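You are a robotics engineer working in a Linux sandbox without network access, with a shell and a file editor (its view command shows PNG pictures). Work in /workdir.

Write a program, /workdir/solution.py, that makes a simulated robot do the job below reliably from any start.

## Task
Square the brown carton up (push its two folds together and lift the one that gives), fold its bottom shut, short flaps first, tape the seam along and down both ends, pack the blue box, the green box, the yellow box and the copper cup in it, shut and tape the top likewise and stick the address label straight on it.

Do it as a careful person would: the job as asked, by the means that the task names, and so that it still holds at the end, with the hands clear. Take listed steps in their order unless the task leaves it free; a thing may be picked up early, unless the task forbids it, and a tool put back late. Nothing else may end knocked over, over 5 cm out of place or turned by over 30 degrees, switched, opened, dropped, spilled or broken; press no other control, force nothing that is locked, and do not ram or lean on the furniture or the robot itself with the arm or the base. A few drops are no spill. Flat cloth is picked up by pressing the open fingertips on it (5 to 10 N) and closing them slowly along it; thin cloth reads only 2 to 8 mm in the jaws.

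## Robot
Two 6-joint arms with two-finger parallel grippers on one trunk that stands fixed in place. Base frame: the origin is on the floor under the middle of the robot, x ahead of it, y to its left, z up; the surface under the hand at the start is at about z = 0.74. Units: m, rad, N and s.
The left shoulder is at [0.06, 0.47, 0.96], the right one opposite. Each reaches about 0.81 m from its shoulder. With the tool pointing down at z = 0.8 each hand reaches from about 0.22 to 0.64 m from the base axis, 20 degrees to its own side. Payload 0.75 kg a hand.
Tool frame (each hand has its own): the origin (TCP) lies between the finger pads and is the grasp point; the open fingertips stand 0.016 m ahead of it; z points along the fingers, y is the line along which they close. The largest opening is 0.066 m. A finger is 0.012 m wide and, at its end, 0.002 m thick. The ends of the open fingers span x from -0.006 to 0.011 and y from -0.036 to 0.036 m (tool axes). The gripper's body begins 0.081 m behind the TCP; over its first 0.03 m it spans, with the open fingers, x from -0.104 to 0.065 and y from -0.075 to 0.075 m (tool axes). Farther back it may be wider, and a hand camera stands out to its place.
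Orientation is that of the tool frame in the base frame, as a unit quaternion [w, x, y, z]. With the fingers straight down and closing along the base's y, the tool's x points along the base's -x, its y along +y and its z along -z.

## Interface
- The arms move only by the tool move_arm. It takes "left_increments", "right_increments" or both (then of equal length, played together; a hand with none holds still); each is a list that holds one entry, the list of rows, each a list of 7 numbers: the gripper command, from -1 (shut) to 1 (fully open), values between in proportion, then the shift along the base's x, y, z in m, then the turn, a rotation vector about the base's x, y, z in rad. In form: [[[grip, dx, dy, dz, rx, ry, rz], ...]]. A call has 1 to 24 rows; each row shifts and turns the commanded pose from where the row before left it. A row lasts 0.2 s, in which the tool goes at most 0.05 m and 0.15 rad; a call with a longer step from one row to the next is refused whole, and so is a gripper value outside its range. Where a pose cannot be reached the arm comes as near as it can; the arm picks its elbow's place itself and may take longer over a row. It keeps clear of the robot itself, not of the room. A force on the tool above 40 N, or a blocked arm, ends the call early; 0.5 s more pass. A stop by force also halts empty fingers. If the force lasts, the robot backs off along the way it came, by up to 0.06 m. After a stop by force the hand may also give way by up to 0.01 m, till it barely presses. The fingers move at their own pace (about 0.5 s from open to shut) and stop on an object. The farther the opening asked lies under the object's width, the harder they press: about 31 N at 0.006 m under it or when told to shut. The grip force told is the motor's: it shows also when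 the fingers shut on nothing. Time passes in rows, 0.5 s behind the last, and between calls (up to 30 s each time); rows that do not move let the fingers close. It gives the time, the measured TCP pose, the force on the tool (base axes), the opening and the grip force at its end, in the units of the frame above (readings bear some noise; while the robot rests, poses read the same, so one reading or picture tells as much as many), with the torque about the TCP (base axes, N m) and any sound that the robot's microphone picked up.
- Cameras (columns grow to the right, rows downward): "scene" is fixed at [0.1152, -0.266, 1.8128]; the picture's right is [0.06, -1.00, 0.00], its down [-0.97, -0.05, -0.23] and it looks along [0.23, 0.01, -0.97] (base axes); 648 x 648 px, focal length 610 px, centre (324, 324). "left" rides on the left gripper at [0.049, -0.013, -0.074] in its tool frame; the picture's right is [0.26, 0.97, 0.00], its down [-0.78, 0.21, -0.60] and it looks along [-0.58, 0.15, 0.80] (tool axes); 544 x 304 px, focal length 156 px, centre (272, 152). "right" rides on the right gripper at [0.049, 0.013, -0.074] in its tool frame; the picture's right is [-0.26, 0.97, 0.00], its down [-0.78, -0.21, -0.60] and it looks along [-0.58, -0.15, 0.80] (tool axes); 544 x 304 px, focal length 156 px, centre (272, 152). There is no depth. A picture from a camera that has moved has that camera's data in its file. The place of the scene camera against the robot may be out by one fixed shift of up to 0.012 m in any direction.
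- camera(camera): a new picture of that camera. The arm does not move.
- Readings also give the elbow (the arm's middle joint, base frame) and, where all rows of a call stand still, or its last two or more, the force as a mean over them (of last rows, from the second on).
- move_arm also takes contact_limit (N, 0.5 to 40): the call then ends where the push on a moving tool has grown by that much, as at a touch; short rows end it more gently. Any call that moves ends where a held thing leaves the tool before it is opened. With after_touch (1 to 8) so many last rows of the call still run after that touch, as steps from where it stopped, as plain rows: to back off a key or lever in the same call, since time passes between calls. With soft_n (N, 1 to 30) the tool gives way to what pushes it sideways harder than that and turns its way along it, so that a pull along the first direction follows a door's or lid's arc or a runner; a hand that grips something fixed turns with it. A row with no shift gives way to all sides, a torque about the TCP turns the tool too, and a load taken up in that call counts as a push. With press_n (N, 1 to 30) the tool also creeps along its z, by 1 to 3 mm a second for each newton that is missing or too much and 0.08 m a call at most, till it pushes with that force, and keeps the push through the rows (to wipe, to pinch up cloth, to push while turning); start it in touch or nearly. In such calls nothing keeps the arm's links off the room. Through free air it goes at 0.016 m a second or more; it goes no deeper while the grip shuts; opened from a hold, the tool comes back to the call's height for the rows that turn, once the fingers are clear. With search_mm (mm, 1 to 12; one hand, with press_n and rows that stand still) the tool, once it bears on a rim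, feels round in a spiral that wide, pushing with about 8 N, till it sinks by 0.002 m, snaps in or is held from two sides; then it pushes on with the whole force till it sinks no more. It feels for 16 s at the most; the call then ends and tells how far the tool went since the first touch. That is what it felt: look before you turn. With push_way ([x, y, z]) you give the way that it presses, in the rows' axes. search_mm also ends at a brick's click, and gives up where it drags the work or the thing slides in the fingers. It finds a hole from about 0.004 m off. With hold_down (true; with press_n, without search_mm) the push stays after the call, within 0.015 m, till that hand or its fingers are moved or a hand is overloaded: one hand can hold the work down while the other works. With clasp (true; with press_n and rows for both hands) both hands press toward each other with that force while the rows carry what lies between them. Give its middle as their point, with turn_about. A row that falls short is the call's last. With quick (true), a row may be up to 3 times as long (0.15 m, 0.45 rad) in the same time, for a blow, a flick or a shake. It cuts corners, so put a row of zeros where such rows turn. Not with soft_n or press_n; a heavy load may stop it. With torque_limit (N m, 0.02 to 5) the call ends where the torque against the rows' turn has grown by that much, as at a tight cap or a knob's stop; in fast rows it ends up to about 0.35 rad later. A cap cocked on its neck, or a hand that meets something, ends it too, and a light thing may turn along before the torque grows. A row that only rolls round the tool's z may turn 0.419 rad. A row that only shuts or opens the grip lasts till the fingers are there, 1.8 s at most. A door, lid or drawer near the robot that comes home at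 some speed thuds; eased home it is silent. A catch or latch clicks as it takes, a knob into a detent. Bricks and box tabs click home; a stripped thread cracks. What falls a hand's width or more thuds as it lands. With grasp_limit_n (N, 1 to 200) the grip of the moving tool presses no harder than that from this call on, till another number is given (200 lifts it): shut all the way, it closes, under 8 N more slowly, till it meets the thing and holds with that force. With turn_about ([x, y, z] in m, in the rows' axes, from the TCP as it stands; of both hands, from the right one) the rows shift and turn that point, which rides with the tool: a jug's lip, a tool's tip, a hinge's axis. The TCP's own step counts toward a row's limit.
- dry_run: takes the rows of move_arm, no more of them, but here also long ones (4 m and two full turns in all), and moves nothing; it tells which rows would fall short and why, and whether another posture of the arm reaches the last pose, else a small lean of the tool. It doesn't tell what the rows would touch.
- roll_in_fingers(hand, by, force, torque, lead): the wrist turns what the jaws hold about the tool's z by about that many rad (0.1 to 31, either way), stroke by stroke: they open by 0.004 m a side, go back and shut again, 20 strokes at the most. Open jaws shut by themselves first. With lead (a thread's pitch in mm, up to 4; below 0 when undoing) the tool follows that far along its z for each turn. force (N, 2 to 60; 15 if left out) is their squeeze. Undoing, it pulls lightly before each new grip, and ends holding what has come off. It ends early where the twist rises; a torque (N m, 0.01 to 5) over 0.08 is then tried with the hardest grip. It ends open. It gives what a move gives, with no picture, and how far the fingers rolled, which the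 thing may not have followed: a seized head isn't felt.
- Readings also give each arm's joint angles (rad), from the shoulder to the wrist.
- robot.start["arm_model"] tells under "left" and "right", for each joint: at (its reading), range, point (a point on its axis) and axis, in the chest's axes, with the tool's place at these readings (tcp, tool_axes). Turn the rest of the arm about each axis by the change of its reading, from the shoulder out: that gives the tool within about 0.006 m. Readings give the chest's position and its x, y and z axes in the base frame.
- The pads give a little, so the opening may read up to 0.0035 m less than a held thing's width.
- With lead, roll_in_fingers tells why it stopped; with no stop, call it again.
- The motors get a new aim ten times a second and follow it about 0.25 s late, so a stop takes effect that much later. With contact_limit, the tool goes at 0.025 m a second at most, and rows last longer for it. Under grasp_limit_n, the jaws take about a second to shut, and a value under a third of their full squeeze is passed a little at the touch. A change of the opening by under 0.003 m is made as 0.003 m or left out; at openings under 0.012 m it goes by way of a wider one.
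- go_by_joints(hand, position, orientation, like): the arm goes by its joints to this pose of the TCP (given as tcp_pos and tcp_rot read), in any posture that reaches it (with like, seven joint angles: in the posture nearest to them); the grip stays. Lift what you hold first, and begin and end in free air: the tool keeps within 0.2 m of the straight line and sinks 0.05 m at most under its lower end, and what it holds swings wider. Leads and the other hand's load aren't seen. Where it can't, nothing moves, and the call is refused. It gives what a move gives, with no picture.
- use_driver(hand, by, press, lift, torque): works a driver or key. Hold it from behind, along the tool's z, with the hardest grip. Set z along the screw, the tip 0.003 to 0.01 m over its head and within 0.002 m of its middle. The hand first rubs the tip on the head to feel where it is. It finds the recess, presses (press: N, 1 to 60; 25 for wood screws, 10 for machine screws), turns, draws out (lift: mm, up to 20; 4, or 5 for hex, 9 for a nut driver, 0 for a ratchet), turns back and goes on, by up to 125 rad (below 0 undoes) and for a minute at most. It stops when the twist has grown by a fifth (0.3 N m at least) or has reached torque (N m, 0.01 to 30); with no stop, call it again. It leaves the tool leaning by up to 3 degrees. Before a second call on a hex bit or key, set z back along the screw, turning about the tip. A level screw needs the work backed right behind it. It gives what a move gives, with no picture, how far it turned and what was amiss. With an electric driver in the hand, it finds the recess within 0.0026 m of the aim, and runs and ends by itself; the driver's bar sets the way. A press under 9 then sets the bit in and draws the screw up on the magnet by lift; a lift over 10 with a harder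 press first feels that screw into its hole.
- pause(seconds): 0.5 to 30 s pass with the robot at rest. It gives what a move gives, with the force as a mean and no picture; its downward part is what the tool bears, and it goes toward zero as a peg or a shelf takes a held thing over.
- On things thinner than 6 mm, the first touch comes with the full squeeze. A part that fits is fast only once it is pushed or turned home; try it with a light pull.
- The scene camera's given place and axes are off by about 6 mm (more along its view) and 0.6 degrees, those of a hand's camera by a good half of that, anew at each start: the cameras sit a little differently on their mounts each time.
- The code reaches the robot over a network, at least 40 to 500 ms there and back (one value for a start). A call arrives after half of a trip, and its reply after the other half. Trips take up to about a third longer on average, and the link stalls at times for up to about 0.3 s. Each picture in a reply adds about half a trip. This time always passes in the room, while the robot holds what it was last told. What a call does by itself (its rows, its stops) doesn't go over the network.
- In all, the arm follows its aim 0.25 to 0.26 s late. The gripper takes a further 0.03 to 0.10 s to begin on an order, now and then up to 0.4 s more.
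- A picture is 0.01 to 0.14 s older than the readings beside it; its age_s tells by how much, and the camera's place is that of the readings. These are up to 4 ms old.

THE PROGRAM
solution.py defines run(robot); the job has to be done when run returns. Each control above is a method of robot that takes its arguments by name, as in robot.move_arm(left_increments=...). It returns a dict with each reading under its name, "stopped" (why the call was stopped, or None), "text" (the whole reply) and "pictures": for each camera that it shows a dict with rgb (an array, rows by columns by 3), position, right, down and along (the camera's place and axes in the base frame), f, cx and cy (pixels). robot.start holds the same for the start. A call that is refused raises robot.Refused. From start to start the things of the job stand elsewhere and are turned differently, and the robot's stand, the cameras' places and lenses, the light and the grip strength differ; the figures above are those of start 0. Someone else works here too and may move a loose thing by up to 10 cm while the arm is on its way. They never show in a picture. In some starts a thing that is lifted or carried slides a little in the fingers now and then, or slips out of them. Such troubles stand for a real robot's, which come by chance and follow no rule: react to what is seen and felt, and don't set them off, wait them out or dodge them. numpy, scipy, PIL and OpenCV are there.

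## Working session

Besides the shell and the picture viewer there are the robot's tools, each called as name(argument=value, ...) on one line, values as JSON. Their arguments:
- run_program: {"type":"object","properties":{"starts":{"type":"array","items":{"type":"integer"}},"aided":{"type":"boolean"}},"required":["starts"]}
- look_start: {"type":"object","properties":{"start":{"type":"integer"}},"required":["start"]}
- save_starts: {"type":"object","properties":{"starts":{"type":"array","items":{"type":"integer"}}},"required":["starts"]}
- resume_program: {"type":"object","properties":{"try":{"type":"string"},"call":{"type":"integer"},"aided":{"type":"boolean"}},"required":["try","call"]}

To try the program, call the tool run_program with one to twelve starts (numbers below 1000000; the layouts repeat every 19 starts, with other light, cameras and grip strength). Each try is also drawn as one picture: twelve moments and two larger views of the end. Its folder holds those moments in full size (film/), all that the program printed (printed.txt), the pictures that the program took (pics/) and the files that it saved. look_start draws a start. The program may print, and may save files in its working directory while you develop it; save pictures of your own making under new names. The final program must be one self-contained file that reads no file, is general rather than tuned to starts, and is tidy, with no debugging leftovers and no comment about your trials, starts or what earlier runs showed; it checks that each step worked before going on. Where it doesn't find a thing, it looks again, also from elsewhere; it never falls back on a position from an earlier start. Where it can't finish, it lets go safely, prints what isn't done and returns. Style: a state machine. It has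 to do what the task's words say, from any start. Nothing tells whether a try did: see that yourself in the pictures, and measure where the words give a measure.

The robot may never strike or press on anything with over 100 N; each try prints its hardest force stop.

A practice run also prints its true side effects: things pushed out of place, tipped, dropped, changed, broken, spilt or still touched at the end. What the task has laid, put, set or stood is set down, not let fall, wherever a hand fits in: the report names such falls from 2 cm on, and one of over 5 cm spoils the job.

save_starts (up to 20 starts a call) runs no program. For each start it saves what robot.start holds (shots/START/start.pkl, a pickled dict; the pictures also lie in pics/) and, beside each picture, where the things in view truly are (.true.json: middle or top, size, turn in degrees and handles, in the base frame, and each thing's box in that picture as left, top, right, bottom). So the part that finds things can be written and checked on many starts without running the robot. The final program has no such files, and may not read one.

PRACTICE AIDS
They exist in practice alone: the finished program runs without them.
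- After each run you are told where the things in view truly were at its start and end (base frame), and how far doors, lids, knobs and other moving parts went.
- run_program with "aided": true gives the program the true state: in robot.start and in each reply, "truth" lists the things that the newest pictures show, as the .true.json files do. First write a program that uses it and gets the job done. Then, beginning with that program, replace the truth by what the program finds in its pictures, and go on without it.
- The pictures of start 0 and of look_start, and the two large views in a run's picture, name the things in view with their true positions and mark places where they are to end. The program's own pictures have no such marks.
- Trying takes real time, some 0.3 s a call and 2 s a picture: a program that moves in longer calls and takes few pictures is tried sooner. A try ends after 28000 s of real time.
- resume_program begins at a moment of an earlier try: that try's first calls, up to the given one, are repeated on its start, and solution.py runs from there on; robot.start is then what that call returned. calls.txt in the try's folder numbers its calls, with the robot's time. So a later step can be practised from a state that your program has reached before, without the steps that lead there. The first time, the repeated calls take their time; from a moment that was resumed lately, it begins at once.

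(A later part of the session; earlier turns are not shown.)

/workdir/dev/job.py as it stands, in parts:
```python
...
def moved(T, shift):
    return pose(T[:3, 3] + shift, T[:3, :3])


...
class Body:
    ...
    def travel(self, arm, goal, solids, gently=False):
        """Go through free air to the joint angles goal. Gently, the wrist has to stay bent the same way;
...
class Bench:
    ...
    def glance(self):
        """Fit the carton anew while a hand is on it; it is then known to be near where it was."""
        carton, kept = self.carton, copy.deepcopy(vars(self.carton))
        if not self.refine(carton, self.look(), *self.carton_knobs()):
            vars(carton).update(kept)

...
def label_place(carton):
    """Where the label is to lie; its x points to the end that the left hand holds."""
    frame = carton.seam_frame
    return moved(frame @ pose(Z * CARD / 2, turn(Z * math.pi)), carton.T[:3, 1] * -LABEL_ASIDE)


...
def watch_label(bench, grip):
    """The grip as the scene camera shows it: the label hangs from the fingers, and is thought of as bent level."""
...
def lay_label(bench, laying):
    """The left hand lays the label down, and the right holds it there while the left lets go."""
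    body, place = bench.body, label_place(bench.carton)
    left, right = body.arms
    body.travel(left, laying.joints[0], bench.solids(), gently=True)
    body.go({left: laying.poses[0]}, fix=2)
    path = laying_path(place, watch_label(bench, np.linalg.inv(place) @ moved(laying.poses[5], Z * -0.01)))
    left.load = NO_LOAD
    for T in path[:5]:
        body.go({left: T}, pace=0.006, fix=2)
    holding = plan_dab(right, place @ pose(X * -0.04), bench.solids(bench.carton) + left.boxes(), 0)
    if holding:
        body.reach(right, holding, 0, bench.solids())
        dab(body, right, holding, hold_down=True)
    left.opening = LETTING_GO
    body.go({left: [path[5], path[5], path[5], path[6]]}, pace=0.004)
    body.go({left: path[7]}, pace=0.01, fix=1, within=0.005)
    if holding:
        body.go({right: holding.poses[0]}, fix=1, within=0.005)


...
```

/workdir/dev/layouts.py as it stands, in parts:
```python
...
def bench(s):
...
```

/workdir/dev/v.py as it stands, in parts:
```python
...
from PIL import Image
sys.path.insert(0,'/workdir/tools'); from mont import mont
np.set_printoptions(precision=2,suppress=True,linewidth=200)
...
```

View /tmp/a.png

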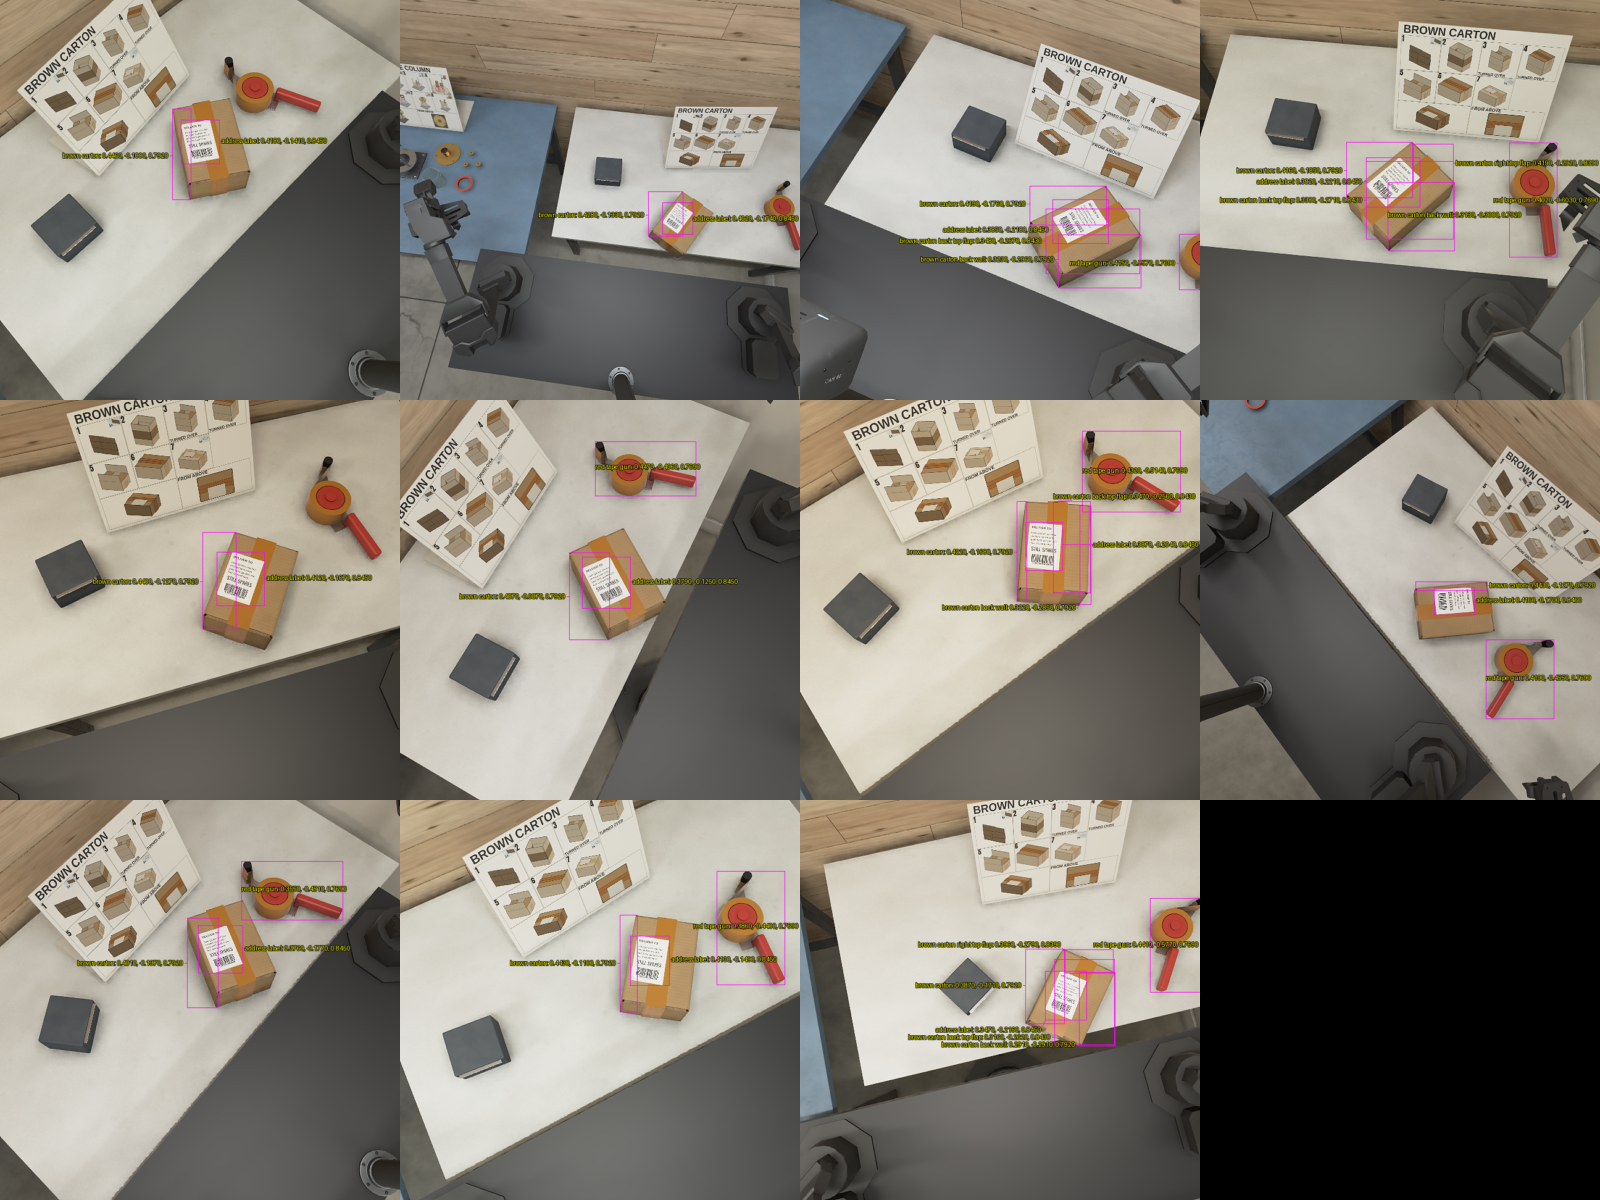

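```bash
cd /workdir; python3 - <<'E'
import sys; sys.path.insert(0,'/workdir/tools'); from sub import *
sub('80', """    body, place = bench.body, label_place(bench.carton)
    left, right = body.arms
    body.travel(""", """    body, (left, right) = bench.body, bench.body.arms
    grip = np.linalg.inv(label_place(bench.carton)) @ moved(laying.poses[5], Z * -0.01)
    bench.glance()
    place = label_place(bench.carton)
    body.travel(""", "watch_label(bench, np.linalg.inv(place) @ moved(laying.poses[5], Z * -0.01)))", "watch_label(bench, grip))")
E
python3 tools/build.py final; tools/py tools/lint.py; cmp solution.py dev/job.py; wc -l solution.py; head -40 solution.py; grep -n "print(\|open(\|pickle\|truth\|sleep\|TODO\|debug" solution.py; grep -n "^\s*#" solution.py | grep -v -- "-----" | cut -c1-170; cat > /tmp/t.py <<'E'
from v import *
import job,glob
# the carton as a look from the scene camera places it while the left hand is over the feeder
for s in (224,228,235):
    L=open(f'/workdir/runs/182_start{s}/log.txt').read()
    print(s,[l for l in L.splitlines() if 'label' in l][-3:])
E
tools/py /tmp/t.py; grep -n "def carton_knobs" -A10 src/50_bench.py
```

```text
undefined self top
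undefined self top
attrs never set: ['Refused', '_replace', 'as_matrix', 'as_quat', 'as_rotvec', 'equations', 'findall', 'from_matrix', 'from_quat', 'from_rotvec', 'neighbors', 'points', 'simplices', 'start']
unused globals: []
2911 solution.py
"""Sets up a flat carton, tapes its bottom, packs it, tapes its top and labels it."""
import contextlib
import copy
import itertools
import math
import re
from collections import Counter, namedtuple

import cv2
import numpy as np
from scipy.ndimage import uniform_filter
from scipy.spatial import ConvexHull
from scipy.spatial.transform import Rotation


# ---------------------------------------------------------------- geometry

X, Y, Z = np.eye(3)
TABLE = 0.74
rad, deg = np.radians, np.degrees


def vec(*values):
    return np.array(values, float)


def unit(v):
    return v / np.linalg.norm(v, axis=-1, keepdims=True)


def flat(v):
    return v * vec(1, 1, 0)


def heading(angle):
    return vec(math.cos(angle), math.sin(angle), 0)


def bearing(v):
    return math.atan2(v[1], v[0])
1763:def crack_open(bench, frame, flip, fence):
1797:        crack_open(bench, frame, flip, fence)
2707:                print(f"{state}: {setback}")
2710:        print("The carton is packed, taped and labelled.")
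2907:        print("Not done:", "; ".join(STEPS[self.steps_done:]))
155:# Pitched farther back, the elbow would come near the trunk.
160:# The hand as balls (x, y, z, radius) in the tool frame; a finger's y counts from its pad.
378:# An arm that pushes harder than this is not corrected any further that way.
569:# A colour: its bounds in hue, saturation and brightness (the table has 1), and the mix of red, green and blue
570:# that drops at the edge of something that has it.
583:# What a thing looks like is given in parts: a unit shape, the matrix that sizes and places it, and a colour.
584:# A part without a colour only hides others.
737:# How the carton rests: its roll about the seam, and the height of its middle over the table.
848:# How far (px) from where it is expected an edge is sought, in the rounds of a fit.
1009:# Something that a fit may change: put(values) sets it, now holds its present values, spread tells how large they likely are.
1375:# Items that are in the way go to the left; from one arm to the other they go by way of the middle.
1607:# Angles of the walls: they gape enough for a finger; a flap can be pinched; the fold has been cracked;
1608:# the tube can be stood up; the fence must go; pressed, they push the front wall out from under them; they stay square after.
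1612:# Half the length and width of the flat carton, and how far from its middle it bears on the table.
1801:        # The hand sinks till its upper finger is on the top, which keeps the carton from tipping over the fence.
2070:# The way of the shut fingertips round a short flap's hinge: inwards, upwards and their tilt. The card springs back
2071:# by some 60 degrees, so the flap is bent that far into the carton.
2161:# The gun swings nose down between the fingers, by this much when it is right for taping.
2166:# Places of the roller: along the seam, over it, and how far the gun leans the way it goes.
2176:# The roller's push; how far it may stray from its aim; its aims beside the seam, should the tape not take.
2489:# The hand fits into the carton only leaning, and with its fingertips no lower than this over the floor.
2491:# Beside the carton there has to be room in which the right arm can take an item.
2493:# The long wall that the hand leans towards, and the places along the carton at which an item goes down and stays.
2494:# On its way between them the green box sweeps the blue one to the end, where the hand cannot reach.
2568:# The fingertips hold the label this far from its middle; it goes on the top this far from the seam, towards the front.
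224 ['1718 label', '1763 press_label']
228 ['1301 label', '1350 press_label']
235 ['1606 label', '1622 label', '1673 press_label']
167:    def carton_knobs(self):
168-        carton = self.carton
169-        loose = [key for key in FLAPS if carton.angle > rad(20) and carton.long[key] != SQUARE]
170-        return [flap_knob(carton.long, key, 0.05) for key in loose] + [number_knob(carton, "angle", 0.2 * (not carton.rigid), carton.angle)]
171-
172-    def fit_carton(self, view):
173-        """Fit place and, while the tube can still shear, angle of the carton: from where it was, else from anywhere,
174-        else with its flaps otherwise. It rests on the face that it was on before or after its last move."""
175-        before = self.carton.as_if()
176-
177-        def searched(model, angles):
```

run_program(starts=[236,237,238,239,240,241,242,243,244,245,246,247])

```text
start 236: the program ran to its end; ended at 1997 s after 1464 calls; force stops 0; side effects: none; picture: runs/184_start236/film.png
truly, at the start (base frame, m): brown carton middle [0.37, -0.125, 0.742], turned -90.0 degrees; blue box middle [0.53, 0.05, 0.756], turned -163.0 degrees; brown carton inside top [0.325, -0.125, 0.818], turned -90.0 degrees; green box middle [0.344, 0.05, 0.754], turned -70.0 degrees; yellow box middle [0.251, 0.037, 0.752], turned 107.0 degrees; copper cup middle [0.315, 0.197, 0.761], turned -57.0 degrees; address label middle [0.47, 0.185, 0.815], turned -90.0 degrees; label feeder middle [0.496, 0.185, 0.777], turned -90.0 degrees; brown carton left wall middle [0.37, -0.09, 0.748], turned to 2.0 degrees (shut 90.0, open 0.0); brown carton left bottom flap middle [0.285, -0.09, 0.748], turned to 0.0 degrees (shut 90.0, open 0.0); brown carton front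 bottom flap middle [0.281, -0.125, 0.742], turned to 0.0 degrees (shut 90.0, open 0.0); brown carton left top flap middle [0.455, -0.09, 0.748], turned to 0.0 degrees (shut 90.0, open 0.0); brown carton back wall middle [0.37, -0.275, 0.751], turned to 178.0 degrees (shut 90.0, open 0.0); brown carton back bottom flap middle [0.281, -0.275, 0.751], turned to 0.0 degrees (shut 90.0, open 0.0); brown carton front top flap middle [0.459, -0.125, 0.742], turned to 0.0 degrees (shut 90.0, open 0.0); brown carton back top flap middle [0.459, -0.275, 0.751], turned to 0.0 degrees (shut 90.0, open 0.0)
truly, at the end (base frame, m): brown carton middle [0.447, -0.116, 0.792], turned -34.0 degrees; address label middle [0.42, -0.155, 0.845], turned -125.0 degrees; red tape gun middle [0.402, -0.51, 0.769], turned 2.0 degrees
truly, parts that move: brown carton left wall turns from 90 (shut) to 0 (open) degrees: 2 at the start, 2 to 135 on the way, 89.3 at the end; brown carton left bottom flap turns from 90 (shut) to 0 (open) degrees: 0 at the start, 0 to 150.7 on the way, 89.7 at the end; brown carton front bottom flap turns from 90 (shut) to 0 (open) degrees: 0 at the start, -0.8 to 90.3 on the way, 89.9 at the end; brown carton left top flap turns from 90 (shut) to 0 (open) degrees: 0 at the start, 0 to 149.9 on the way, 90 at the end; brown carton back wall turns from 90 (shut) to 0 (open) degrees: 178 at the start, 45 to 178 on the way, 90.7 at the end; brown carton back bottom flap turns from 90 (shut) to 0 (open) degrees: 0 at the start, -11.9 to 90.3 on the way, 90 at the end; brown carton front top flap turns from 90 (shut) to 0 (open) degrees: 0 at the start, -7.8 to 90.3 on the way, 90.3 at the end; brown carton back top flap turns from 90 (shut) to 0 (open) degrees: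 0 at the start, -2.6 to 90.3 on the way, 89.9 at the end
The carton is packed, taped and labelled.

start 237: the program ran to its end; ended at 2342 s after 1590 calls; force stops 0; side effects: none; picture: runs/184_start237/film.png
truly, at the start (base frame, m): brown carton middle [0.333, -0.102, 0.742], turned -105.0 degrees; blue box middle [0.419, 0.099, 0.756], turned 110.0 degrees; brown carton inside top [0.29, -0.091, 0.818], turned -105.0 degrees; green box middle [0.287, 0.105, 0.754], turned -121.0 degrees; yellow box middle [0.427, 0.227, 0.752], turned 97.0 degrees; copper cup middle [0.311, 0.212, 0.761], turned -137.0 degrees; address label middle [0.541, 0.191, 0.815], turned -101.0 degrees; brown carton left bottom flap middle [0.26, -0.047, 0.748], turned to 0.0 degrees (shut 90.0, open 0.0); brown carton left wall middle [0.342, -0.068, 0.748], turned to 2.0 degrees (shut 90.0, open 0.0); brown carton front bottom flap middle [0.247, -0.08, 0.742], turned to 0.0 degrees (shut 90.0, open 0.0); label feeder middle [0.566, 0.186, 0.777], turned -101.0 degrees; brown carton left top flap middle [0.424, -0.09, 0.748], turned to 0.0 degrees (shut 90.0, open 0.0); brown carton back bottom flap middle [0.209, -0.225, 0.751], turned to 0.0 degrees (shut 90.0, open 0.0); brown carton back wall middle [0.295, -0.247, 0.751], turned to 178.0 degrees (shut 90.0, open 0.0); brown carton front top flap middle [0.419, -0.125, 0.742], turned to 0.0 degrees (shut 90.0, open 0.0); brown carton back top flap middle [0.381, -0.27, 0.751], turned to 0.0 degrees (shut 90.0, open 0.0)
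truly, at the end (base frame, m): brown carton middle [0.278, -0.25, 0.792], turned 124.0 degrees; address label middle [0.315, -0.221, 0.845], turned -146.0 degrees; red tape gun middle [0.363, -0.496, 0.769], turned 17.0 degrees; brown carton left top flap middle [0.38, -0.267, 0.839], turned to 89.8 degrees (shut 90.0, open 0.0); brown carton front top flap middle [0.309, -0.229, 0.843], turned to 90.1 degrees (shut 90.0, open 0.0)
truly, parts that move: brown carton left bottom flap turns from 90 (shut) to 0 (open) degrees: 0 at the start, 0 to 151.2 on the way, 89.7 at the end; brown carton left wall turns from 90 (shut) to 0 (open) degrees: 2 at the start, 2 to 135 on the way, 87.6 at the end; brown carton front bottom flap turns from 90 (shut) to 0 (open) degrees: 0 at the start, -0.3 to 90.3 on the way, 90 at the end; brown carton left top flap turns from 90 (shut) to 0 (open) degrees: 0 at the start, 0 to 151.3 on the way, 89.8 at the end; brown carton back bottom flap turns from 90 (shut) to 0 (open) degrees: 0 at the start, -7.1 to 90.3 on the way, 89.9 at the end; brown carton back wall turns from 90 (shut) to 0 (open) degrees: 178 at the start, 45 to 178 on the way, 92.4 at the end; brown carton front top flap turns from 90 (shut) to 0 (open) degrees: 0 at the start, -5.3 to 90.3 on the way, 90.1 at the end; brown carton back top flap turns from 90 (shut) to 0 (open) degrees: 0 at the start, -3.1 to 90.3 on the way, 90 at the end
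pack: the carton cannot be brought to a place to work at
pack: the carton cannot be brought to a place to work at
pack: the carton cannot be brought to a place to work at
pack: the yellow box is not between the fingers
The carton is packed, taped and labelled.

start 238: the program ran to its end; ended at 2390 s after 1519 calls; force stops 0; side effects: none; picture: runs/184_start238/film.png
truly, at the start (base frame, m): brown carton middle [0.37, -0.125, 0.742], turned -90.0 degrees; blue box middle [0.52, 0.035, 0.756], turned -175.0 degrees; brown carton inside top [0.325, -0.125, 0.818], turned -90.0 degrees; green box middle [0.258, 0.043, 0.754], turned -105.0 degrees; yellow box middle [0.422, 0.041, 0.752], turned 67.0 degrees; copper cup middle [0.274, 0.194, 0.761], turned -23.0 degrees; address label middle [0.47, 0.185, 0.815], turned -90.0 degrees; brown carton back wall middle [0.37, -0.275, 0.751], turned to 178.0 degrees (shut 90.0, open 0.0); label feeder middle [0.496, 0.185, 0.777], turned -90.0 degrees; brown carton left wall middle [0.37, -0.09, 0.748], turned to 2.0 degrees (shut 90.0, open 0.0); brown carton back top flap middle [0.459, -0.275, 0.751], turned to 0.0 degrees (shut 90.0, open 0.0); brown carton back bottom flap middle [0.281, -0.275, 0.751], turned to 0.0 degrees (shut 90.0, open 0.0); brown carton front top flap middle [0.459, -0.125, 0.742], turned to 0.0 degrees (shut 90.0, open 0.0); brown carton front bottom flap middle [0.281, -0.125, 0.742], turned to 0.0 degrees (shut 90.0, open 0.0); brown carton left top flap middle [0.455, -0.09, 0.748], turned to 0.0 degrees (shut 90.0, open 0.0); brown carton left bottom flap middle [0.285, -0.09, 0.748], turned to 0.0 degrees (shut 90.0, open 0.0)
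truly, at the end (base frame, m): brown carton middle [0.45, -0.124, 0.792], turned -36.0 degrees; address label middle [0.421, -0.163, 0.845], turned -126.0 degrees; red tape gun middle [0.398, -0.501, 0.769], turned 8.0 degrees
truly, parts that move: brown carton back wall turns from 90 (shut) to 0 (open) degrees: 178 at the start, 45 to 178 on the way, 90.9 at the end; brown carton left wall turns from 90 (shut) to 0 (open) degrees: 2 at the start, 2 to 135 on the way, 89.1 at the end; brown carton back top flap turns from 90 (shut) to 0 (open) degrees: 0 at the start, -1.2 to 90.3 on the way, 89.8 at the end; brown carton back bottom flap turns from 90 (shut) to 0 (open) degrees: 0 at the start, -9.4 to 90.3 on the way, 90 at the end; brown carton front top flap turns from 90 (shut) to 0 (open) degrees: 0 at the start, -7.5 to 90.3 on the way, 90.3 at the end; brown carton front bottom flap turns from 90 (shut) to 0 (open) degrees: 0 at the start, -1.7 to 90.3 on the way, 89.8 at the end; brown carton left top flap turns from 90 (shut) to 0 (open) degrees: 0 at the start, 0 to 150.1 on the way, 90 at the end; brown carton left bottom flap turns from 90 (shut) to 0 (open) degrees: 0 at the start, 0 to 152.3 on the way, 89.7 at the end
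square: the yellow box is not between the fingers
The carton is packed, taped and labelled.

start 239: the program ran to its end; ended at 2598 s after 1597 calls; force stops 0; side effects: none; picture: runs/184_start239/film.png
truly, at the start (base frame, m): brown carton middle [0.329, -0.091, 0.742], turned -60.0 degrees; blue box middle [0.467, 0.103, 0.756], turned 11.0 degrees; brown carton inside top [0.291, -0.113, 0.818], turned -60.0 degrees; green box middle [0.312, 0.284, 0.754], turned 156.0 degrees; yellow box middle [0.325, 0.145, 0.752], turned 127.0 degrees; copper cup middle [0.24, 0.16, 0.761], turned -77.0 degrees; address label middle [0.443, 0.242, 0.815], turned -108.0 degrees; label feeder middle [0.468, 0.234, 0.777], turned -108.0 degrees; brown carton left wall middle [0.312, -0.061, 0.748], turned to 2.0 degrees (shut 90.0, open 0.0); brown carton left top flap middle [0.385, -0.018, 0.748], turned to 0.0 degrees (shut 90.0, open 0.0); brown carton left bottom flap middle [0.238, -0.103, 0.748], turned to 0.0 degrees (shut 90.0, open 0.0); brown carton front top flap middle [0.406, -0.047, 0.742], turned to 0.0 degrees (shut 90.0, open 0.0); brown carton front bottom flap middle [0.252, -0.136, 0.742], turned to 0.0 degrees (shut 90.0, open 0.0); brown carton back wall middle [0.404, -0.221, 0.751], turned to 178.0 degrees (shut 90.0, open 0.0); brown carton back top flap middle [0.481, -0.177, 0.751], turned to 0.0 degrees (shut 90.0, open 0.0); brown carton back bottom flap middle [0.327, -0.265, 0.751], turned to 0.0 degrees (shut 90.0, open 0.0)
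truly, at the end (base frame, m): brown carton middle [0.381, -0.135, 0.792], turned -40.0 degrees; address label middle [0.35, -0.172, 0.845], turned -131.0 degrees; brown carton back top flap middle [0.31, -0.225, 0.843], turned to 89.9 degrees (shut 90.0, open 0.0)
truly, parts that move: brown carton left wall turns from 90 (shut) to 0 (open) degrees: 2 at the start, 2 to 135 on the way, 88.8 at the end; brown carton left top flap turns from 90 (shut) to 0 (open) degrees: 0 at the start, 0 to 151.2 on the way, 90 at the end; brown carton left bottom flap turns from 90 (shut) to 0 (open) degrees: 0 at the start, 0 to 150.7 on the way, 89.7 at the end; brown carton front top flap turns from 90 (shut) to 0 (open) degrees: 0 at the start, -4.5 to 90.3 on the way, 90.3 at the end; brown carton front bottom flap turns from 90 (shut) to 0 (open) degrees: 0 at the start, -4 to 90.3 on the way, 89.9 at the end; brown carton back wall turns from 90 (shut) to 0 (open) degrees: 178 at the start, 45 to 178 on the way, 91.2 at the end; brown carton back top flap turns from 90 (shut) to 0 (open) degrees: 0 at the start, -3 to 90.3 on the way, 89.9 at the end; brown carton back bottom flap turns from 90 (shut) to 0 (open) degrees: 0 at the start, -7.3 to 90.3 on the way, 89.9 at the end
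tape: a move was stopped
pack: the blue box is not where the hand can get at it
label: a move was stopped
The carton is packed, taped and labelled.

start 240: the program ran to its end; ended at 2166 s after 1514 calls; force stops 0; side effects: none; picture: runs/184_start240/film.png
truly, at the start (base frame, m): brown carton middle [0.324, -0.21, 0.742], turned -83.0 degrees; blue box middle [0.406, -0.032, 0.756], turned -15.0 degrees; brown carton inside top [0.28, -0.216, 0.818], turned -83.0 degrees; green box middle [0.276, -0.026, 0.754], turned 15.0 degrees; yellow box middle [0.541, -0.006, 0.752], turned -147.0 degrees; copper cup middle [0.266, 0.07, 0.761], turned -95.0 degrees; address label middle [0.438, 0.145, 0.815], turned -76.0 degrees; label feeder middle [0.464, 0.151, 0.777], turned -76.0 degrees; brown carton back wall middle [0.344, -0.359, 0.751], turned to 178.0 degrees (shut 90.0, open 0.0); brown carton back top flap middle [0.432, -0.347, 0.751], turned to 0.0 degrees (shut 90.0, open 0.0); brown carton front top flap middle [0.412, -0.199, 0.742], turned to 0.0 degrees (shut 90.0, open 0.0); brown carton back bottom flap middle [0.255, -0.37, 0.751], turned to 0.0 degrees (shut 90.0, open 0.0); brown carton left top flap middle [0.404, -0.164, 0.748], turned to 0.0 degrees (shut 90.0, open 0.0); brown carton left wall middle [0.319, -0.175, 0.748], turned to 2.0 degrees (shut 90.0, open 0.0); brown carton front bottom flap middle [0.236, -0.222, 0.742], turned to 0.0 degrees (shut 90.0, open 0.0); brown carton left bottom flap middle [0.235, -0.186, 0.748], turned to 0.0 degrees (shut 90.0, open 0.0)
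truly, at the end (base frame, m): brown carton middle [0.44, -0.127, 0.792], turned -36.0 degrees; address label middle [0.412, -0.167, 0.845], turned -126.0 degrees; red tape gun middle [0.403, -0.55, 0.769], turned 24.0 degrees
truly, parts that move: brown carton back wall turns from 90 (shut) to 0 (open) degrees: 178 at the start, 45 to 178 on the way, 91.1 at the end; brown carton back top flap turns from 90 (shut) to 0 (open) degrees: 0 at the start, -3.7 to 90.3 on the way, 89.9 at the end; brown carton front top flap turns from 90 (shut) to 0 (open) degrees: 0 at the start, -8.6 to 90.3 on the way, 90.3 at the end; brown carton back bottom flap turns from 90 (shut) to 0 (open) degrees: 0 at the start, -6.6 to 90.3 on the way, 89.9 at the end; brown carton left top flap turns from 90 (shut) to 0 (open) degrees: 0 at the start, 0 to 150 on the way, 90 at the end; brown carton left wall turns from 90 (shut) to 0 (open) degrees: 2 at the start, 2 to 135 on the way, 88.9 at the end; brown carton front bottom flap turns from 90 (shut) to 0 (open) degrees: 0 at the start, -1.7 to 90.3 on the way, 89.9 at the end; brown carton left bottom flap turns from 90 (shut) to 0 (open) degrees: 0 at the start, 0 to 150.7 on the way, 89.7 at the end
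The carton is packed, taped and labelled.

start 241: the program ran to its end; ended at 2395 s after 1536 calls; force stops 0; side effects: none; picture: runs/184_start241/film.png
truly, at the start (base frame, m): brown carton middle [0.427, -0.154, 0.742], turned -124.0 degrees; blue box middle [0.489, 0.068, 0.756], turned -162.0 degrees; brown carton inside top [0.39, -0.129, 0.818], turned -124.0 degrees; green box middle [0.244, -0.055, 0.754], turned 152.0 degrees; yellow box middle [0.297, 0.113, 0.752], turned 99.0 degrees; copper cup middle [0.374, 0.088, 0.761], turned 60.0 degrees; address label middle [0.489, 0.192, 0.815], turned -78.0 degrees; label feeder middle [0.514, 0.197, 0.777], turned -78.0 degrees; brown carton left wall middle [0.447, -0.125, 0.748], turned to 2.0 degrees (shut 90.0, open 0.0); brown carton front bottom flap middle [0.353, -0.105, 0.742], turned to 0.0 degrees (shut 90.0, open 0.0); brown carton left bottom flap middle [0.376, -0.078, 0.748], turned to 0.0 degrees (shut 90.0, open 0.0); brown carton back wall middle [0.344, -0.279, 0.751], turned to 178.0 degrees (shut 90.0, open 0.0); brown carton back bottom flap middle [0.27, -0.23, 0.751], turned to 0.0 degrees (shut 90.0, open 0.0); brown carton left top flap middle [0.517, -0.172, 0.748], turned to 0.0 degrees (shut 90.0, open 0.0); brown carton front top flap middle [0.501, -0.203, 0.742], turned to 0.0 degrees (shut 90.0, open 0.0); brown carton back top flap middle [0.418, -0.328, 0.751], turned to 0.0 degrees (shut 90.0, open 0.0)
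truly, at the end (base frame, m): brown carton middle [0.436, -0.133, 0.792], turned -37.0 degrees; address label middle [0.406, -0.172, 0.845], turned -127.0 degrees
truly, parts that move: brown carton left wall turns from 90 (shut) to 0 (open) degrees: 2 at the start, 2 to 135 on the way, 90 at the end; brown carton front bottom flap turns from 90 (shut) to 0 (open) degrees: 0 at the start, -1.2 to 90.4 on the way, 89.8 at the end; brown carton left bottom flap turns from 90 (shut) to 0 (open) degrees: 0 at the start, 0 to 149.9 on the way, 89.7 at the end; brown carton back wall turns from 90 (shut) to 0 (open) degrees: 178 at the start, 45 to 178 on the way, 90 at the end; brown carton back bottom flap turns from 90 (shut) to 0 (open) degrees: 0 at the start, -8 to 90.4 on the way, 90 at the end; brown carton left top flap turns from 90 (shut) to 0 (open) degrees: 0 at the start, 0 to 152.2 on the way, 90 at the end; brown carton front top flap turns from 90 (shut) to 0 (open) degrees: 0 at the start, -10 to 90.3 on the way, 90.3 at the end; brown carton back top flap turns from 90 (shut) to 0 (open) degrees: 0 at the start, -1 to 90.3 on the way, 89.8 at the end
The carton is packed, taped and labelled.

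start 242: the program ran to its end; ended at 2130 s after 1432 calls; force stops 0; side effects: none; picture: runs/184_start242/film.png
truly, at the start (base frame, m): brown carton middle [0.335, -0.159, 0.742], turned -84.0 degrees; blue box middle [0.512, 0.009, 0.756], turned -86.0 degrees; brown carton inside top [0.291, -0.163, 0.818], turned -84.0 degrees; green box middle [0.403, 0.06, 0.754], turned -164.0 degrees; yellow box middle [0.307, 0.078, 0.752], turned 20.0 degrees; copper cup middle [0.438, 0.188, 0.761], turned -155.0 degrees; address label middle [0.541, 0.169, 0.815], turned -101.0 degrees; brown carton left wall middle [0.332, -0.124, 0.748], turned to 2.0 degrees (shut 90.0, open 0.0); brown carton front top flap middle [0.423, -0.15, 0.742], turned to 0.0 degrees (shut 90.0, open 0.0); brown carton back wall middle [0.35, -0.308, 0.751], turned to 178.0 degrees (shut 90.0, open 0.0); brown carton left top flap middle [0.416, -0.115, 0.748], turned to 0.0 degrees (shut 90.0, open 0.0); brown carton back top flap middle [0.438, -0.299, 0.751], turned to 0.0 degrees (shut 90.0, open 0.0); brown carton left bottom flap middle [0.247, -0.132, 0.748], turned to 0.0 degrees (shut 90.0, open 0.0); brown carton front bottom flap middle [0.247, -0.168, 0.742], turned to 0.0 degrees (shut 90.0, open 0.0); brown carton back bottom flap middle [0.261, -0.317, 0.751], turned to 0.0 degrees (shut 90.0, open 0.0); label feeder middle [0.567, 0.164, 0.777], turned -101.0 degrees
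truly, at the end (base frame, m): brown carton middle [0.443, -0.121, 0.792], turned -36.0 degrees; address label middle [0.415, -0.16, 0.845], turned -127.0 degrees; red tape gun middle [0.42, -0.485, 0.769], turned 11.0 degrees
truly, parts that move: brown carton left wall turns from 90 (shut) to 0 (open) degrees: 2 at the start, 2 to 135 on the way, 89.1 at the end; brown carton front top flap turns from 90 (shut) to 0 (open) degrees: 0 at the start, -3.1 to 90.3 on the way, 90.3 at the end; brown carton back wall turns from 90 (shut) to 0 (open) degrees: 178 at the start, 45 to 178 on the way, 90.9 at the end; brown carton left top flap turns from 90 (shut) to 0 (open) degrees: 0 at the start, 0 to 150.7 on the way, 90 at the end; brown carton back top flap turns from 90 (shut) to 0 (open) degrees: 0 at the start, -4.9 to 90.3 on the way, 89.7 at the end; brown carton left bottom flap turns from 90 (shut) to 0 (open) degrees: 0 at the start, 0 to 151.6 on the way, 89.7 at the end; brown carton front bottom flap turns from 90 (shut) to 0 (open) degrees: 0 at the start, -0.5 to 90.3 on the way, 89.9 at the end; brown carton back bottom flap turns from 90 (shut) to 0 (open) degrees: 0 at the start, -8.1 to 90.3 on the way, 90 at the end
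The carton is packed, taped and labelled.

start 243: the program ran to its end; ended at 2406 s after 1721 calls; force stops 0; side effects: none; picture: runs/184_start243/film.png
truly, at the start (base frame, m): brown carton middle [0.34, -0.086, 0.742], turned -80.0 degrees; blue box middle [0.519, 0.067, 0.756], turned -102.0 degrees; brown carton inside top [0.296, -0.094, 0.818], turned -80.0 degrees; green box middle [0.366, 0.306, 0.754], turned -122.0 degrees; yellow box middle [0.42, 0.118, 0.752], turned 38.0 degrees; copper cup middle [0.288, 0.179, 0.761], turned -69.0 degrees; address label middle [0.478, 0.24, 0.815], turned -90.0 degrees; brown carton left wall middle [0.334, -0.052, 0.748], turned to 2.0 degrees (shut 90.0, open 0.0); brown carton left bottom flap middle [0.251, -0.066, 0.748], turned to 0.0 degrees (shut 90.0, open 0.0); brown carton front bottom flap middle [0.253, -0.102, 0.742], turned to 0.0 degrees (shut 90.0, open 0.0); brown carton left top flap middle [0.418, -0.037, 0.748], turned to 0.0 degrees (shut 90.0, open 0.0); brown carton front top flap middle [0.428, -0.071, 0.742], turned to 0.0 degrees (shut 90.0, open 0.0); brown carton back wall middle [0.366, -0.234, 0.751], turned to 178.0 degrees (shut 90.0, open 0.0); brown carton back bottom flap middle [0.279, -0.249, 0.751], turned to 0.0 degrees (shut 90.0, open 0.0); brown carton back top flap middle [0.454, -0.219, 0.751], turned to 0.0 degrees (shut 90.0, open 0.0); brown carton right wall middle [0.372, -0.269, 0.744], turned to 2.0 degrees (shut 90.0, open 0.0)
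truly, at the end (base frame, m): brown carton middle [0.449, -0.112, 0.792], turned -38.0 degrees; address label middle [0.416, -0.153, 0.845], turned -129.0 degrees; red tape gun middle [0.418, -0.419, 0.769], turned 21.0 degrees; brown carton back wall middle [0.355, -0.234, 0.792], turned to 90.8 degrees (shut 90.0, open 0.0); brown carton back top flap middle [0.379, -0.204, 0.843], turned to 90.1 degrees (shut 90.0, open 0.0)
truly, parts that move: brown carton left wall turns from 90 (shut) to 0 (open) degrees: 2 at the start, 2 to 135 on the way, 89.2 at the end; brown carton left bottom flap turns from 90 (shut) to 0 (open) degrees: 0 at the start, 0 to 151.2 on the way, 89.7 at the end; brown carton front bottom flap turns from 90 (shut) to 0 (open) degrees: 0 at the start, -1.2 to 90.3 on the way, 90 at the end; brown carton left top flap turns from 90 (shut) to 0 (open) degrees: 0 at the start, 0 to 150.1 on the way, 89.9 at the end; brown carton front top flap turns from 90 (shut) to 0 (open) degrees: 0 at the start, -7.2 to 90.3 on the way, 90.2 at the end; brown carton back wall turns from 90 (shut) to 0 (open) degrees: 178 at the start, 45 to 178 on the way, 90.8 at the end; brown carton back bottom flap turns from 90 (shut) to 0 (open) degrees: 0 at the start, -6.6 to 90.3 on the way, 90 at the end; brown carton back top flap turns from 90 (shut) to 0 (open) degrees: 0 at the start, -6.4 to 90.3 on the way, 90.1 at the end
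pack: the blue box is not between the fingers
pack: the blue box is not where the hand can get at it
pack: there is no way to move the blue box
pack: the blue box is not to be seen
The carton is packed, taped and labelled.

start 244: the program ran to its end; ended at 2125 s after 1554 calls; force stops 0; side effects: none; picture: runs/184_start244/film.png
truly, at the start (base frame, m): blue box middle [0.597, -0.031, 0.756], turned -68.0 degrees; brown carton inside top [0.491, -0.229, 0.818], turned -98.0 degrees; green box middle [0.387, 0.153, 0.754], turned 134.0 degrees; yellow box middle [0.431, -0.036, 0.752], turned -155.0 degrees; copper cup middle [0.341, 0.011, 0.761], turned -29.0 degrees; address label middle [0.577, 0.134, 0.815], turned -88.0 degrees; brown carton back bottom flap middle [0.425, -0.371, 0.751], turned to 0.0 degrees (shut 90.0, open 0.0); brown carton front bottom flap middle [0.448, -0.222, 0.742], turned to 0.0 degrees (shut 90.0, open 0.0); brown carton back wall middle [0.513, -0.384, 0.751], turned to 178.0 degrees (shut 90.0, open 0.0); brown carton left bottom flap middle [0.457, -0.188, 0.748], turned to 0.0 degrees (shut 90.0, open 0.0); brown carton left wall middle [0.541, -0.201, 0.748], turned to 2.0 degrees (shut 90.0, open 0.0); brown carton back top flap middle [0.601, -0.397, 0.751], turned to 0.0 degrees (shut 90.0, open 0.0); red gasket middle [0.475, 0.8, 0.745], turned -90.0 degrees; brown carton front top flap middle [0.623, -0.249, 0.742], turned to 0.0 degrees (shut 90.0, open 0.0); brown carton left top flap middle [0.625, -0.213, 0.748], turned to 0.0 degrees (shut 90.0, open 0.0); sight glass middle [0.475, 0.93, 0.775], turned -90.0 degrees
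truly, at the end (base frame, m): brown carton middle [0.431, -0.121, 0.792], turned -34.0 degrees; address label middle [0.403, -0.163, 0.845], turned -125.0 degrees
truly, parts that move: brown carton back bottom flap turns from 90 (shut) to 0 (open) degrees: 0 at the start, -6.5 to 90.3 on the way, 90 at the end; brown carton front bottom flap turns from 90 (shut) to 0 (open) degrees: 0 at the start, -1.9 to 90.3 on the way, 89.9 at the end; brown carton back wall turns from 90 (shut) to 0 (open) degrees: 178 at the start, 45 to 178 on the way, 90.6 at the end; brown carton left bottom flap turns from 90 (shut) to 0 (open) degrees: 0 at the start, 0 to 151.7 on the way, 89.7 at the end; brown carton left wall turns from 90 (shut) to 0 (open) degrees: 2 at the start, 2 to 135 on the way, 89.4 at the end; brown carton back top flap turns from 90 (shut) to 0 (open) degrees: 0 at the start, -6.1 to 90.3 on the way, 90 at the end; brown carton front top flap turns from 90 (shut) to 0 (open) degrees: 0 at the start, -6.2 to 90.3 on the way, 90.3 at the end; brown carton left top flap turns from 90 (shut) to 0 (open) degrees: 0 at the start, 0 to 147.8 on the way, 90 at the end
The carton is packed, taped and labelled.

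start 245: the program ran to its end; ended at 2002 s after 1492 calls; force stops 0; side effects: none; picture: runs/184_start245/film.png
truly, at the start (base frame, m): blue box middle [0.534, -0.036, 0.756], turned 88.0 degrees; brown carton inside top [0.332, -0.145, 0.818], turned -119.0 degrees; green box middle [0.267, 0.164, 0.754], turned -38.0 degrees; yellow box middle [0.43, 0.132, 0.752], turned 121.0 degrees; copper cup middle [0.444, 0.046, 0.761], turned -86.0 degrees; address label middle [0.531, 0.14, 0.815], turned -93.0 degrees; brown carton back wall middle [0.299, -0.297, 0.751], turned to 178.0 degrees (shut 90.0, open 0.0); brown carton back top flap middle [0.377, -0.34, 0.751], turned to 0.0 degrees (shut 90.0, open 0.0); brown carton left wall middle [0.388, -0.135, 0.748], turned to 2.0 degrees (shut 90.0, open 0.0); brown carton front top flap middle [0.449, -0.209, 0.742], turned to 0.0 degrees (shut 90.0, open 0.0); brown carton back bottom flap middle [0.221, -0.255, 0.751], turned to 0.0 degrees (shut 90.0, open 0.0); brown carton left top flap middle [0.463, -0.176, 0.748], turned to 0.0 degrees (shut 90.0, open 0.0); brown carton front bottom flap middle [0.293, -0.123, 0.742], turned to 0.0 degrees (shut 90.0, open 0.0); brown carton left bottom flap middle [0.314, -0.094, 0.748], turned to 0.0 degrees (shut 90.0, open 0.0); leaflet middle [0.678, -0.172, 0.873], turned -93.0 degrees; label feeder middle [0.557, 0.139, 0.777], turned -93.0 degrees
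truly, at the end (base frame, m): brown carton middle [0.397, -0.189, 0.792], turned -32.0 degrees; address label middle [0.371, -0.23, 0.845], turned -123.0 degrees; brown carton back top flap middle [0.337, -0.288, 0.843], turned to 90.0 degrees (shut 90.0, open 0.0); red tape gun middle [0.41, -0.558, 0.769], turned 17.0 degrees; brown carton back wall middle [0.317, -0.32, 0.792], turned to 90.9 degrees (shut 90.0, open 0.0); brown carton right top flap middle [0.419, -0.294, 0.839], turned to 90.0 degrees (shut 90.0, open 0.0)
truly, parts that move: brown carton back wall turns from 90 (shut) to 0 (open) degrees: 178 at the start, 45 to 178 on the way, 90.9 at the end; brown carton back top flap turns from 90 (shut) to 0 (open) degrees: 0 at the start, -1.6 to 90.3 on the way, 90 at the end; brown carton left wall turns from 90 (shut) to 0 (open) degrees: 2 at the start, 2 to 135 on the way, 89.1 at the end; brown carton front top flap turns from 90 (shut) to 0 (open) degrees: 0 at the start, -7.7 to 90.3 on the way, 90.3 at the end; brown carton back bottom flap turns from 90 (shut) to 0 (open) degrees: 0 at the start, -6.7 to 90.3 on the way, 90 at the end; brown carton left top flap turns from 90 (shut) to 0 (open) degrees: 0 at the start, 0 to 151.3 on the way, 90 at the end; brown carton front bottom flap turns from 90 (shut) to 0 (open) degrees: 0 at the start, -1.2 to 90.3 on the way, 89.9 at the end; brown carton left bottom flap turns from 90 (shut) to 0 (open) degrees: 0 at the start, 0 to 151 on the way, 89.7 at the end
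The carton is packed, taped and labelled.

start 246: the program ran to its end; ended at 2706 s after 1503 calls; force stops 0; side effects: none; picture: runs/184_start246/film.png
truly, at the start (base frame, m): brown carton middle [0.41, -0.181, 0.742], turned -74.0 degrees; blue box middle [0.433, 0.034, 0.756], turned 6.0 degrees; brown carton inside top [0.367, -0.193, 0.818], turned -74.0 degrees; green box middle [0.275, 0.01, 0.754], turned -62.0 degrees; yellow box middle [0.267, 0.239, 0.752], turned 38.0 degrees; copper cup middle [0.285, 0.116, 0.761], turned 110.0 degrees; address label middle [0.464, 0.165, 0.815], turned -109.0 degrees; label feeder middle [0.489, 0.157, 0.777], turned -109.0 degrees; brown carton left bottom flap middle [0.318, -0.17, 0.748], turned to 0.0 degrees (shut 90.0, open 0.0); brown carton front bottom flap middle [0.324, -0.205, 0.742], turned to 0.0 degrees (shut 90.0, open 0.0); brown carton left wall middle [0.4, -0.147, 0.748], turned to 2.0 degrees (shut 90.0, open 0.0); brown carton back bottom flap middle [0.365, -0.349, 0.751], turned to 0.0 degrees (shut 90.0, open 0.0); brown carton left top flap middle [0.482, -0.124, 0.748], turned to 0.0 degrees (shut 90.0, open 0.0); brown carton front top flap middle [0.495, -0.157, 0.742], turned to 0.0 degrees (shut 90.0, open 0.0); brown carton back wall middle [0.45, -0.325, 0.751], turned to 178.0 degrees (shut 90.0, open 0.0); brown carton back top flap middle [0.536, -0.301, 0.751], turned to 0.0 degrees (shut 90.0, open 0.0)
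truly, at the end (base frame, m): brown carton middle [0.425, -0.17, 0.792], turned -39.0 degrees; address label middle [0.395, -0.21, 0.845], turned -130.0 degrees; red tape gun middle [0.415, -0.522, 0.769], turned 10.0 degrees; brown carton back top flap middle [0.355, -0.262, 0.843], turned to 89.8 degrees (shut 90.0, open 0.0)
truly, parts that move: brown carton left bottom flap turns from 90 (shut) to 0 (open) degrees: 0 at the start, 0 to 151 on the way, 89.7 at the end; brown carton front bottom flap turns from 90 (shut) to 0 (open) degrees: 0 at the start, -1.3 to 90.3 on the way, 89.7 at the end; brown carton left wall turns from 90 (shut) to 0 (open) degrees: 2 at the start, 2 to 135 on the way, 88.4 at the end; brown carton back bottom flap turns from 90 (shut) to 0 (open) degrees: 0 at the start, -8.7 to 90.3 on the way, 90 at the end; brown carton left top flap turns from 90 (shut) to 0 (open) degrees: 0 at the start, 0 to 151 on the way, 90 at the end; brown carton front top flap turns from 90 (shut) to 0 (open) degrees: 0 at the start, -9.2 to 90.3 on the way, 90.3 at the end; brown carton back wall turns from 90 (shut) to 0 (open) degrees: 178 at the start, 45 to 178 on the way, 91.6 at the end; brown carton back top flap turns from 90 (shut) to 0 (open) degrees: 0 at the start, -1.5 to 90.3 on the way, 89.8 at the end
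The carton is packed, taped and labelled.

start 247: the program ran to its end; ended at 1991 s after 1488 calls; force stops 0; side effects: none; picture: runs/184_start247/film.png
truly, at the start (base frame, m): brown carton middle [0.371, -0.263, 0.742], turned -81.0 degrees; blue box middle [0.393, 0.156, 0.756], turned 113.0 degrees; brown carton inside top [0.327, -0.271, 0.818], turned -81.0 degrees; green box middle [0.287, -0.033, 0.754], turned 15.0 degrees; yellow box middle [0.393, -0.022, 0.752], turned 109.0 degrees; copper cup middle [0.239, 0.062, 0.761], turned 165.0 degrees; address label middle [0.525, 0.078, 0.815], turned -94.0 degrees; brown carton left wall middle [0.365, -0.229, 0.748], turned to 2.0 degrees (shut 90.0, open 0.0); brown carton left bottom flap middle [0.281, -0.243, 0.748], turned to 0.0 degrees (shut 90.0, open 0.0); label feeder middle [0.551, 0.076, 0.777], turned -94.0 degrees; brown carton left top flap middle [0.449, -0.215, 0.748], turned to 0.0 degrees (shut 90.0, open 0.0); brown carton front bottom flap middle [0.283, -0.278, 0.742], turned to 0.0 degrees (shut 90.0, open 0.0); brown carton front top flap middle [0.458, -0.249, 0.742], turned to 0.0 degrees (shut 90.0, open 0.0); brown carton back wall middle [0.395, -0.411, 0.751], turned to 178.0 degrees (shut 90.0, open 0.0); brown carton back bottom flap middle [0.308, -0.426, 0.751], turned to 0.0 degrees (shut 90.0, open 0.0); brown carton back top flap middle [0.483, -0.396, 0.751], turned to 0.0 degrees (shut 90.0, open 0.0)
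truly, at the end (base frame, m): brown carton middle [0.402, -0.167, 0.792], turned -38.0 degrees; address label middle [0.372, -0.205, 0.845], turned -128.0 degrees; red tape gun middle [0.408, -0.601, 0.769], turned 5.0 degrees; brown carton back top flap middle [0.332, -0.258, 0.843], turned to 90.0 degrees (shut 90.0, open 0.0); brown carton back wall middle [0.308, -0.288, 0.792], turned to 90.1 degrees (shut 90.0, open 0.0)
truly, parts that move: brown carton left wall turns from 90 (shut) to 0 (open) degrees: 2 at the start, 2 to 135 on the way, 89.9 at the end; brown carton left bottom flap turns from 90 (shut) to 0 (open) degrees: 0 at the start, 0 to 151.1 on the way, 89.7 at the end; brown carton left top flap turns from 90 (shut) to 0 (open) degrees: 0 at the start, 0 to 150.4 on the way, 90 at the end; brown carton front bottom flap turns from 90 (shut) to 0 (open) degrees: 0 at the start, -0.3 to 90.3 on the way, 90 at the end; brown carton front top flap turns from 90 (shut) to 0 (open) degrees: 0 at the start, -2.5 to 90.3 on the way, 90.3 at the end; brown carton back wall turns from 90 (shut) to 0 (open) degrees: 178 at the start, 45 to 178 on the way, 90.1 at the end; brown carton back bottom flap turns from 90 (shut) to 0 (open) degrees: 0 at the start, -8.3 to 90.3 on the way, 90 at the end; brown carton back top flap turns from 90 (shut) to 0 (open) degrees: 0 at the start, -1.5 to 90.3 on the way, 90 at the end
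pack: the green box is not between the fingers
fetch_gun: a move was stopped
The carton is packed, taped and labelled.
```

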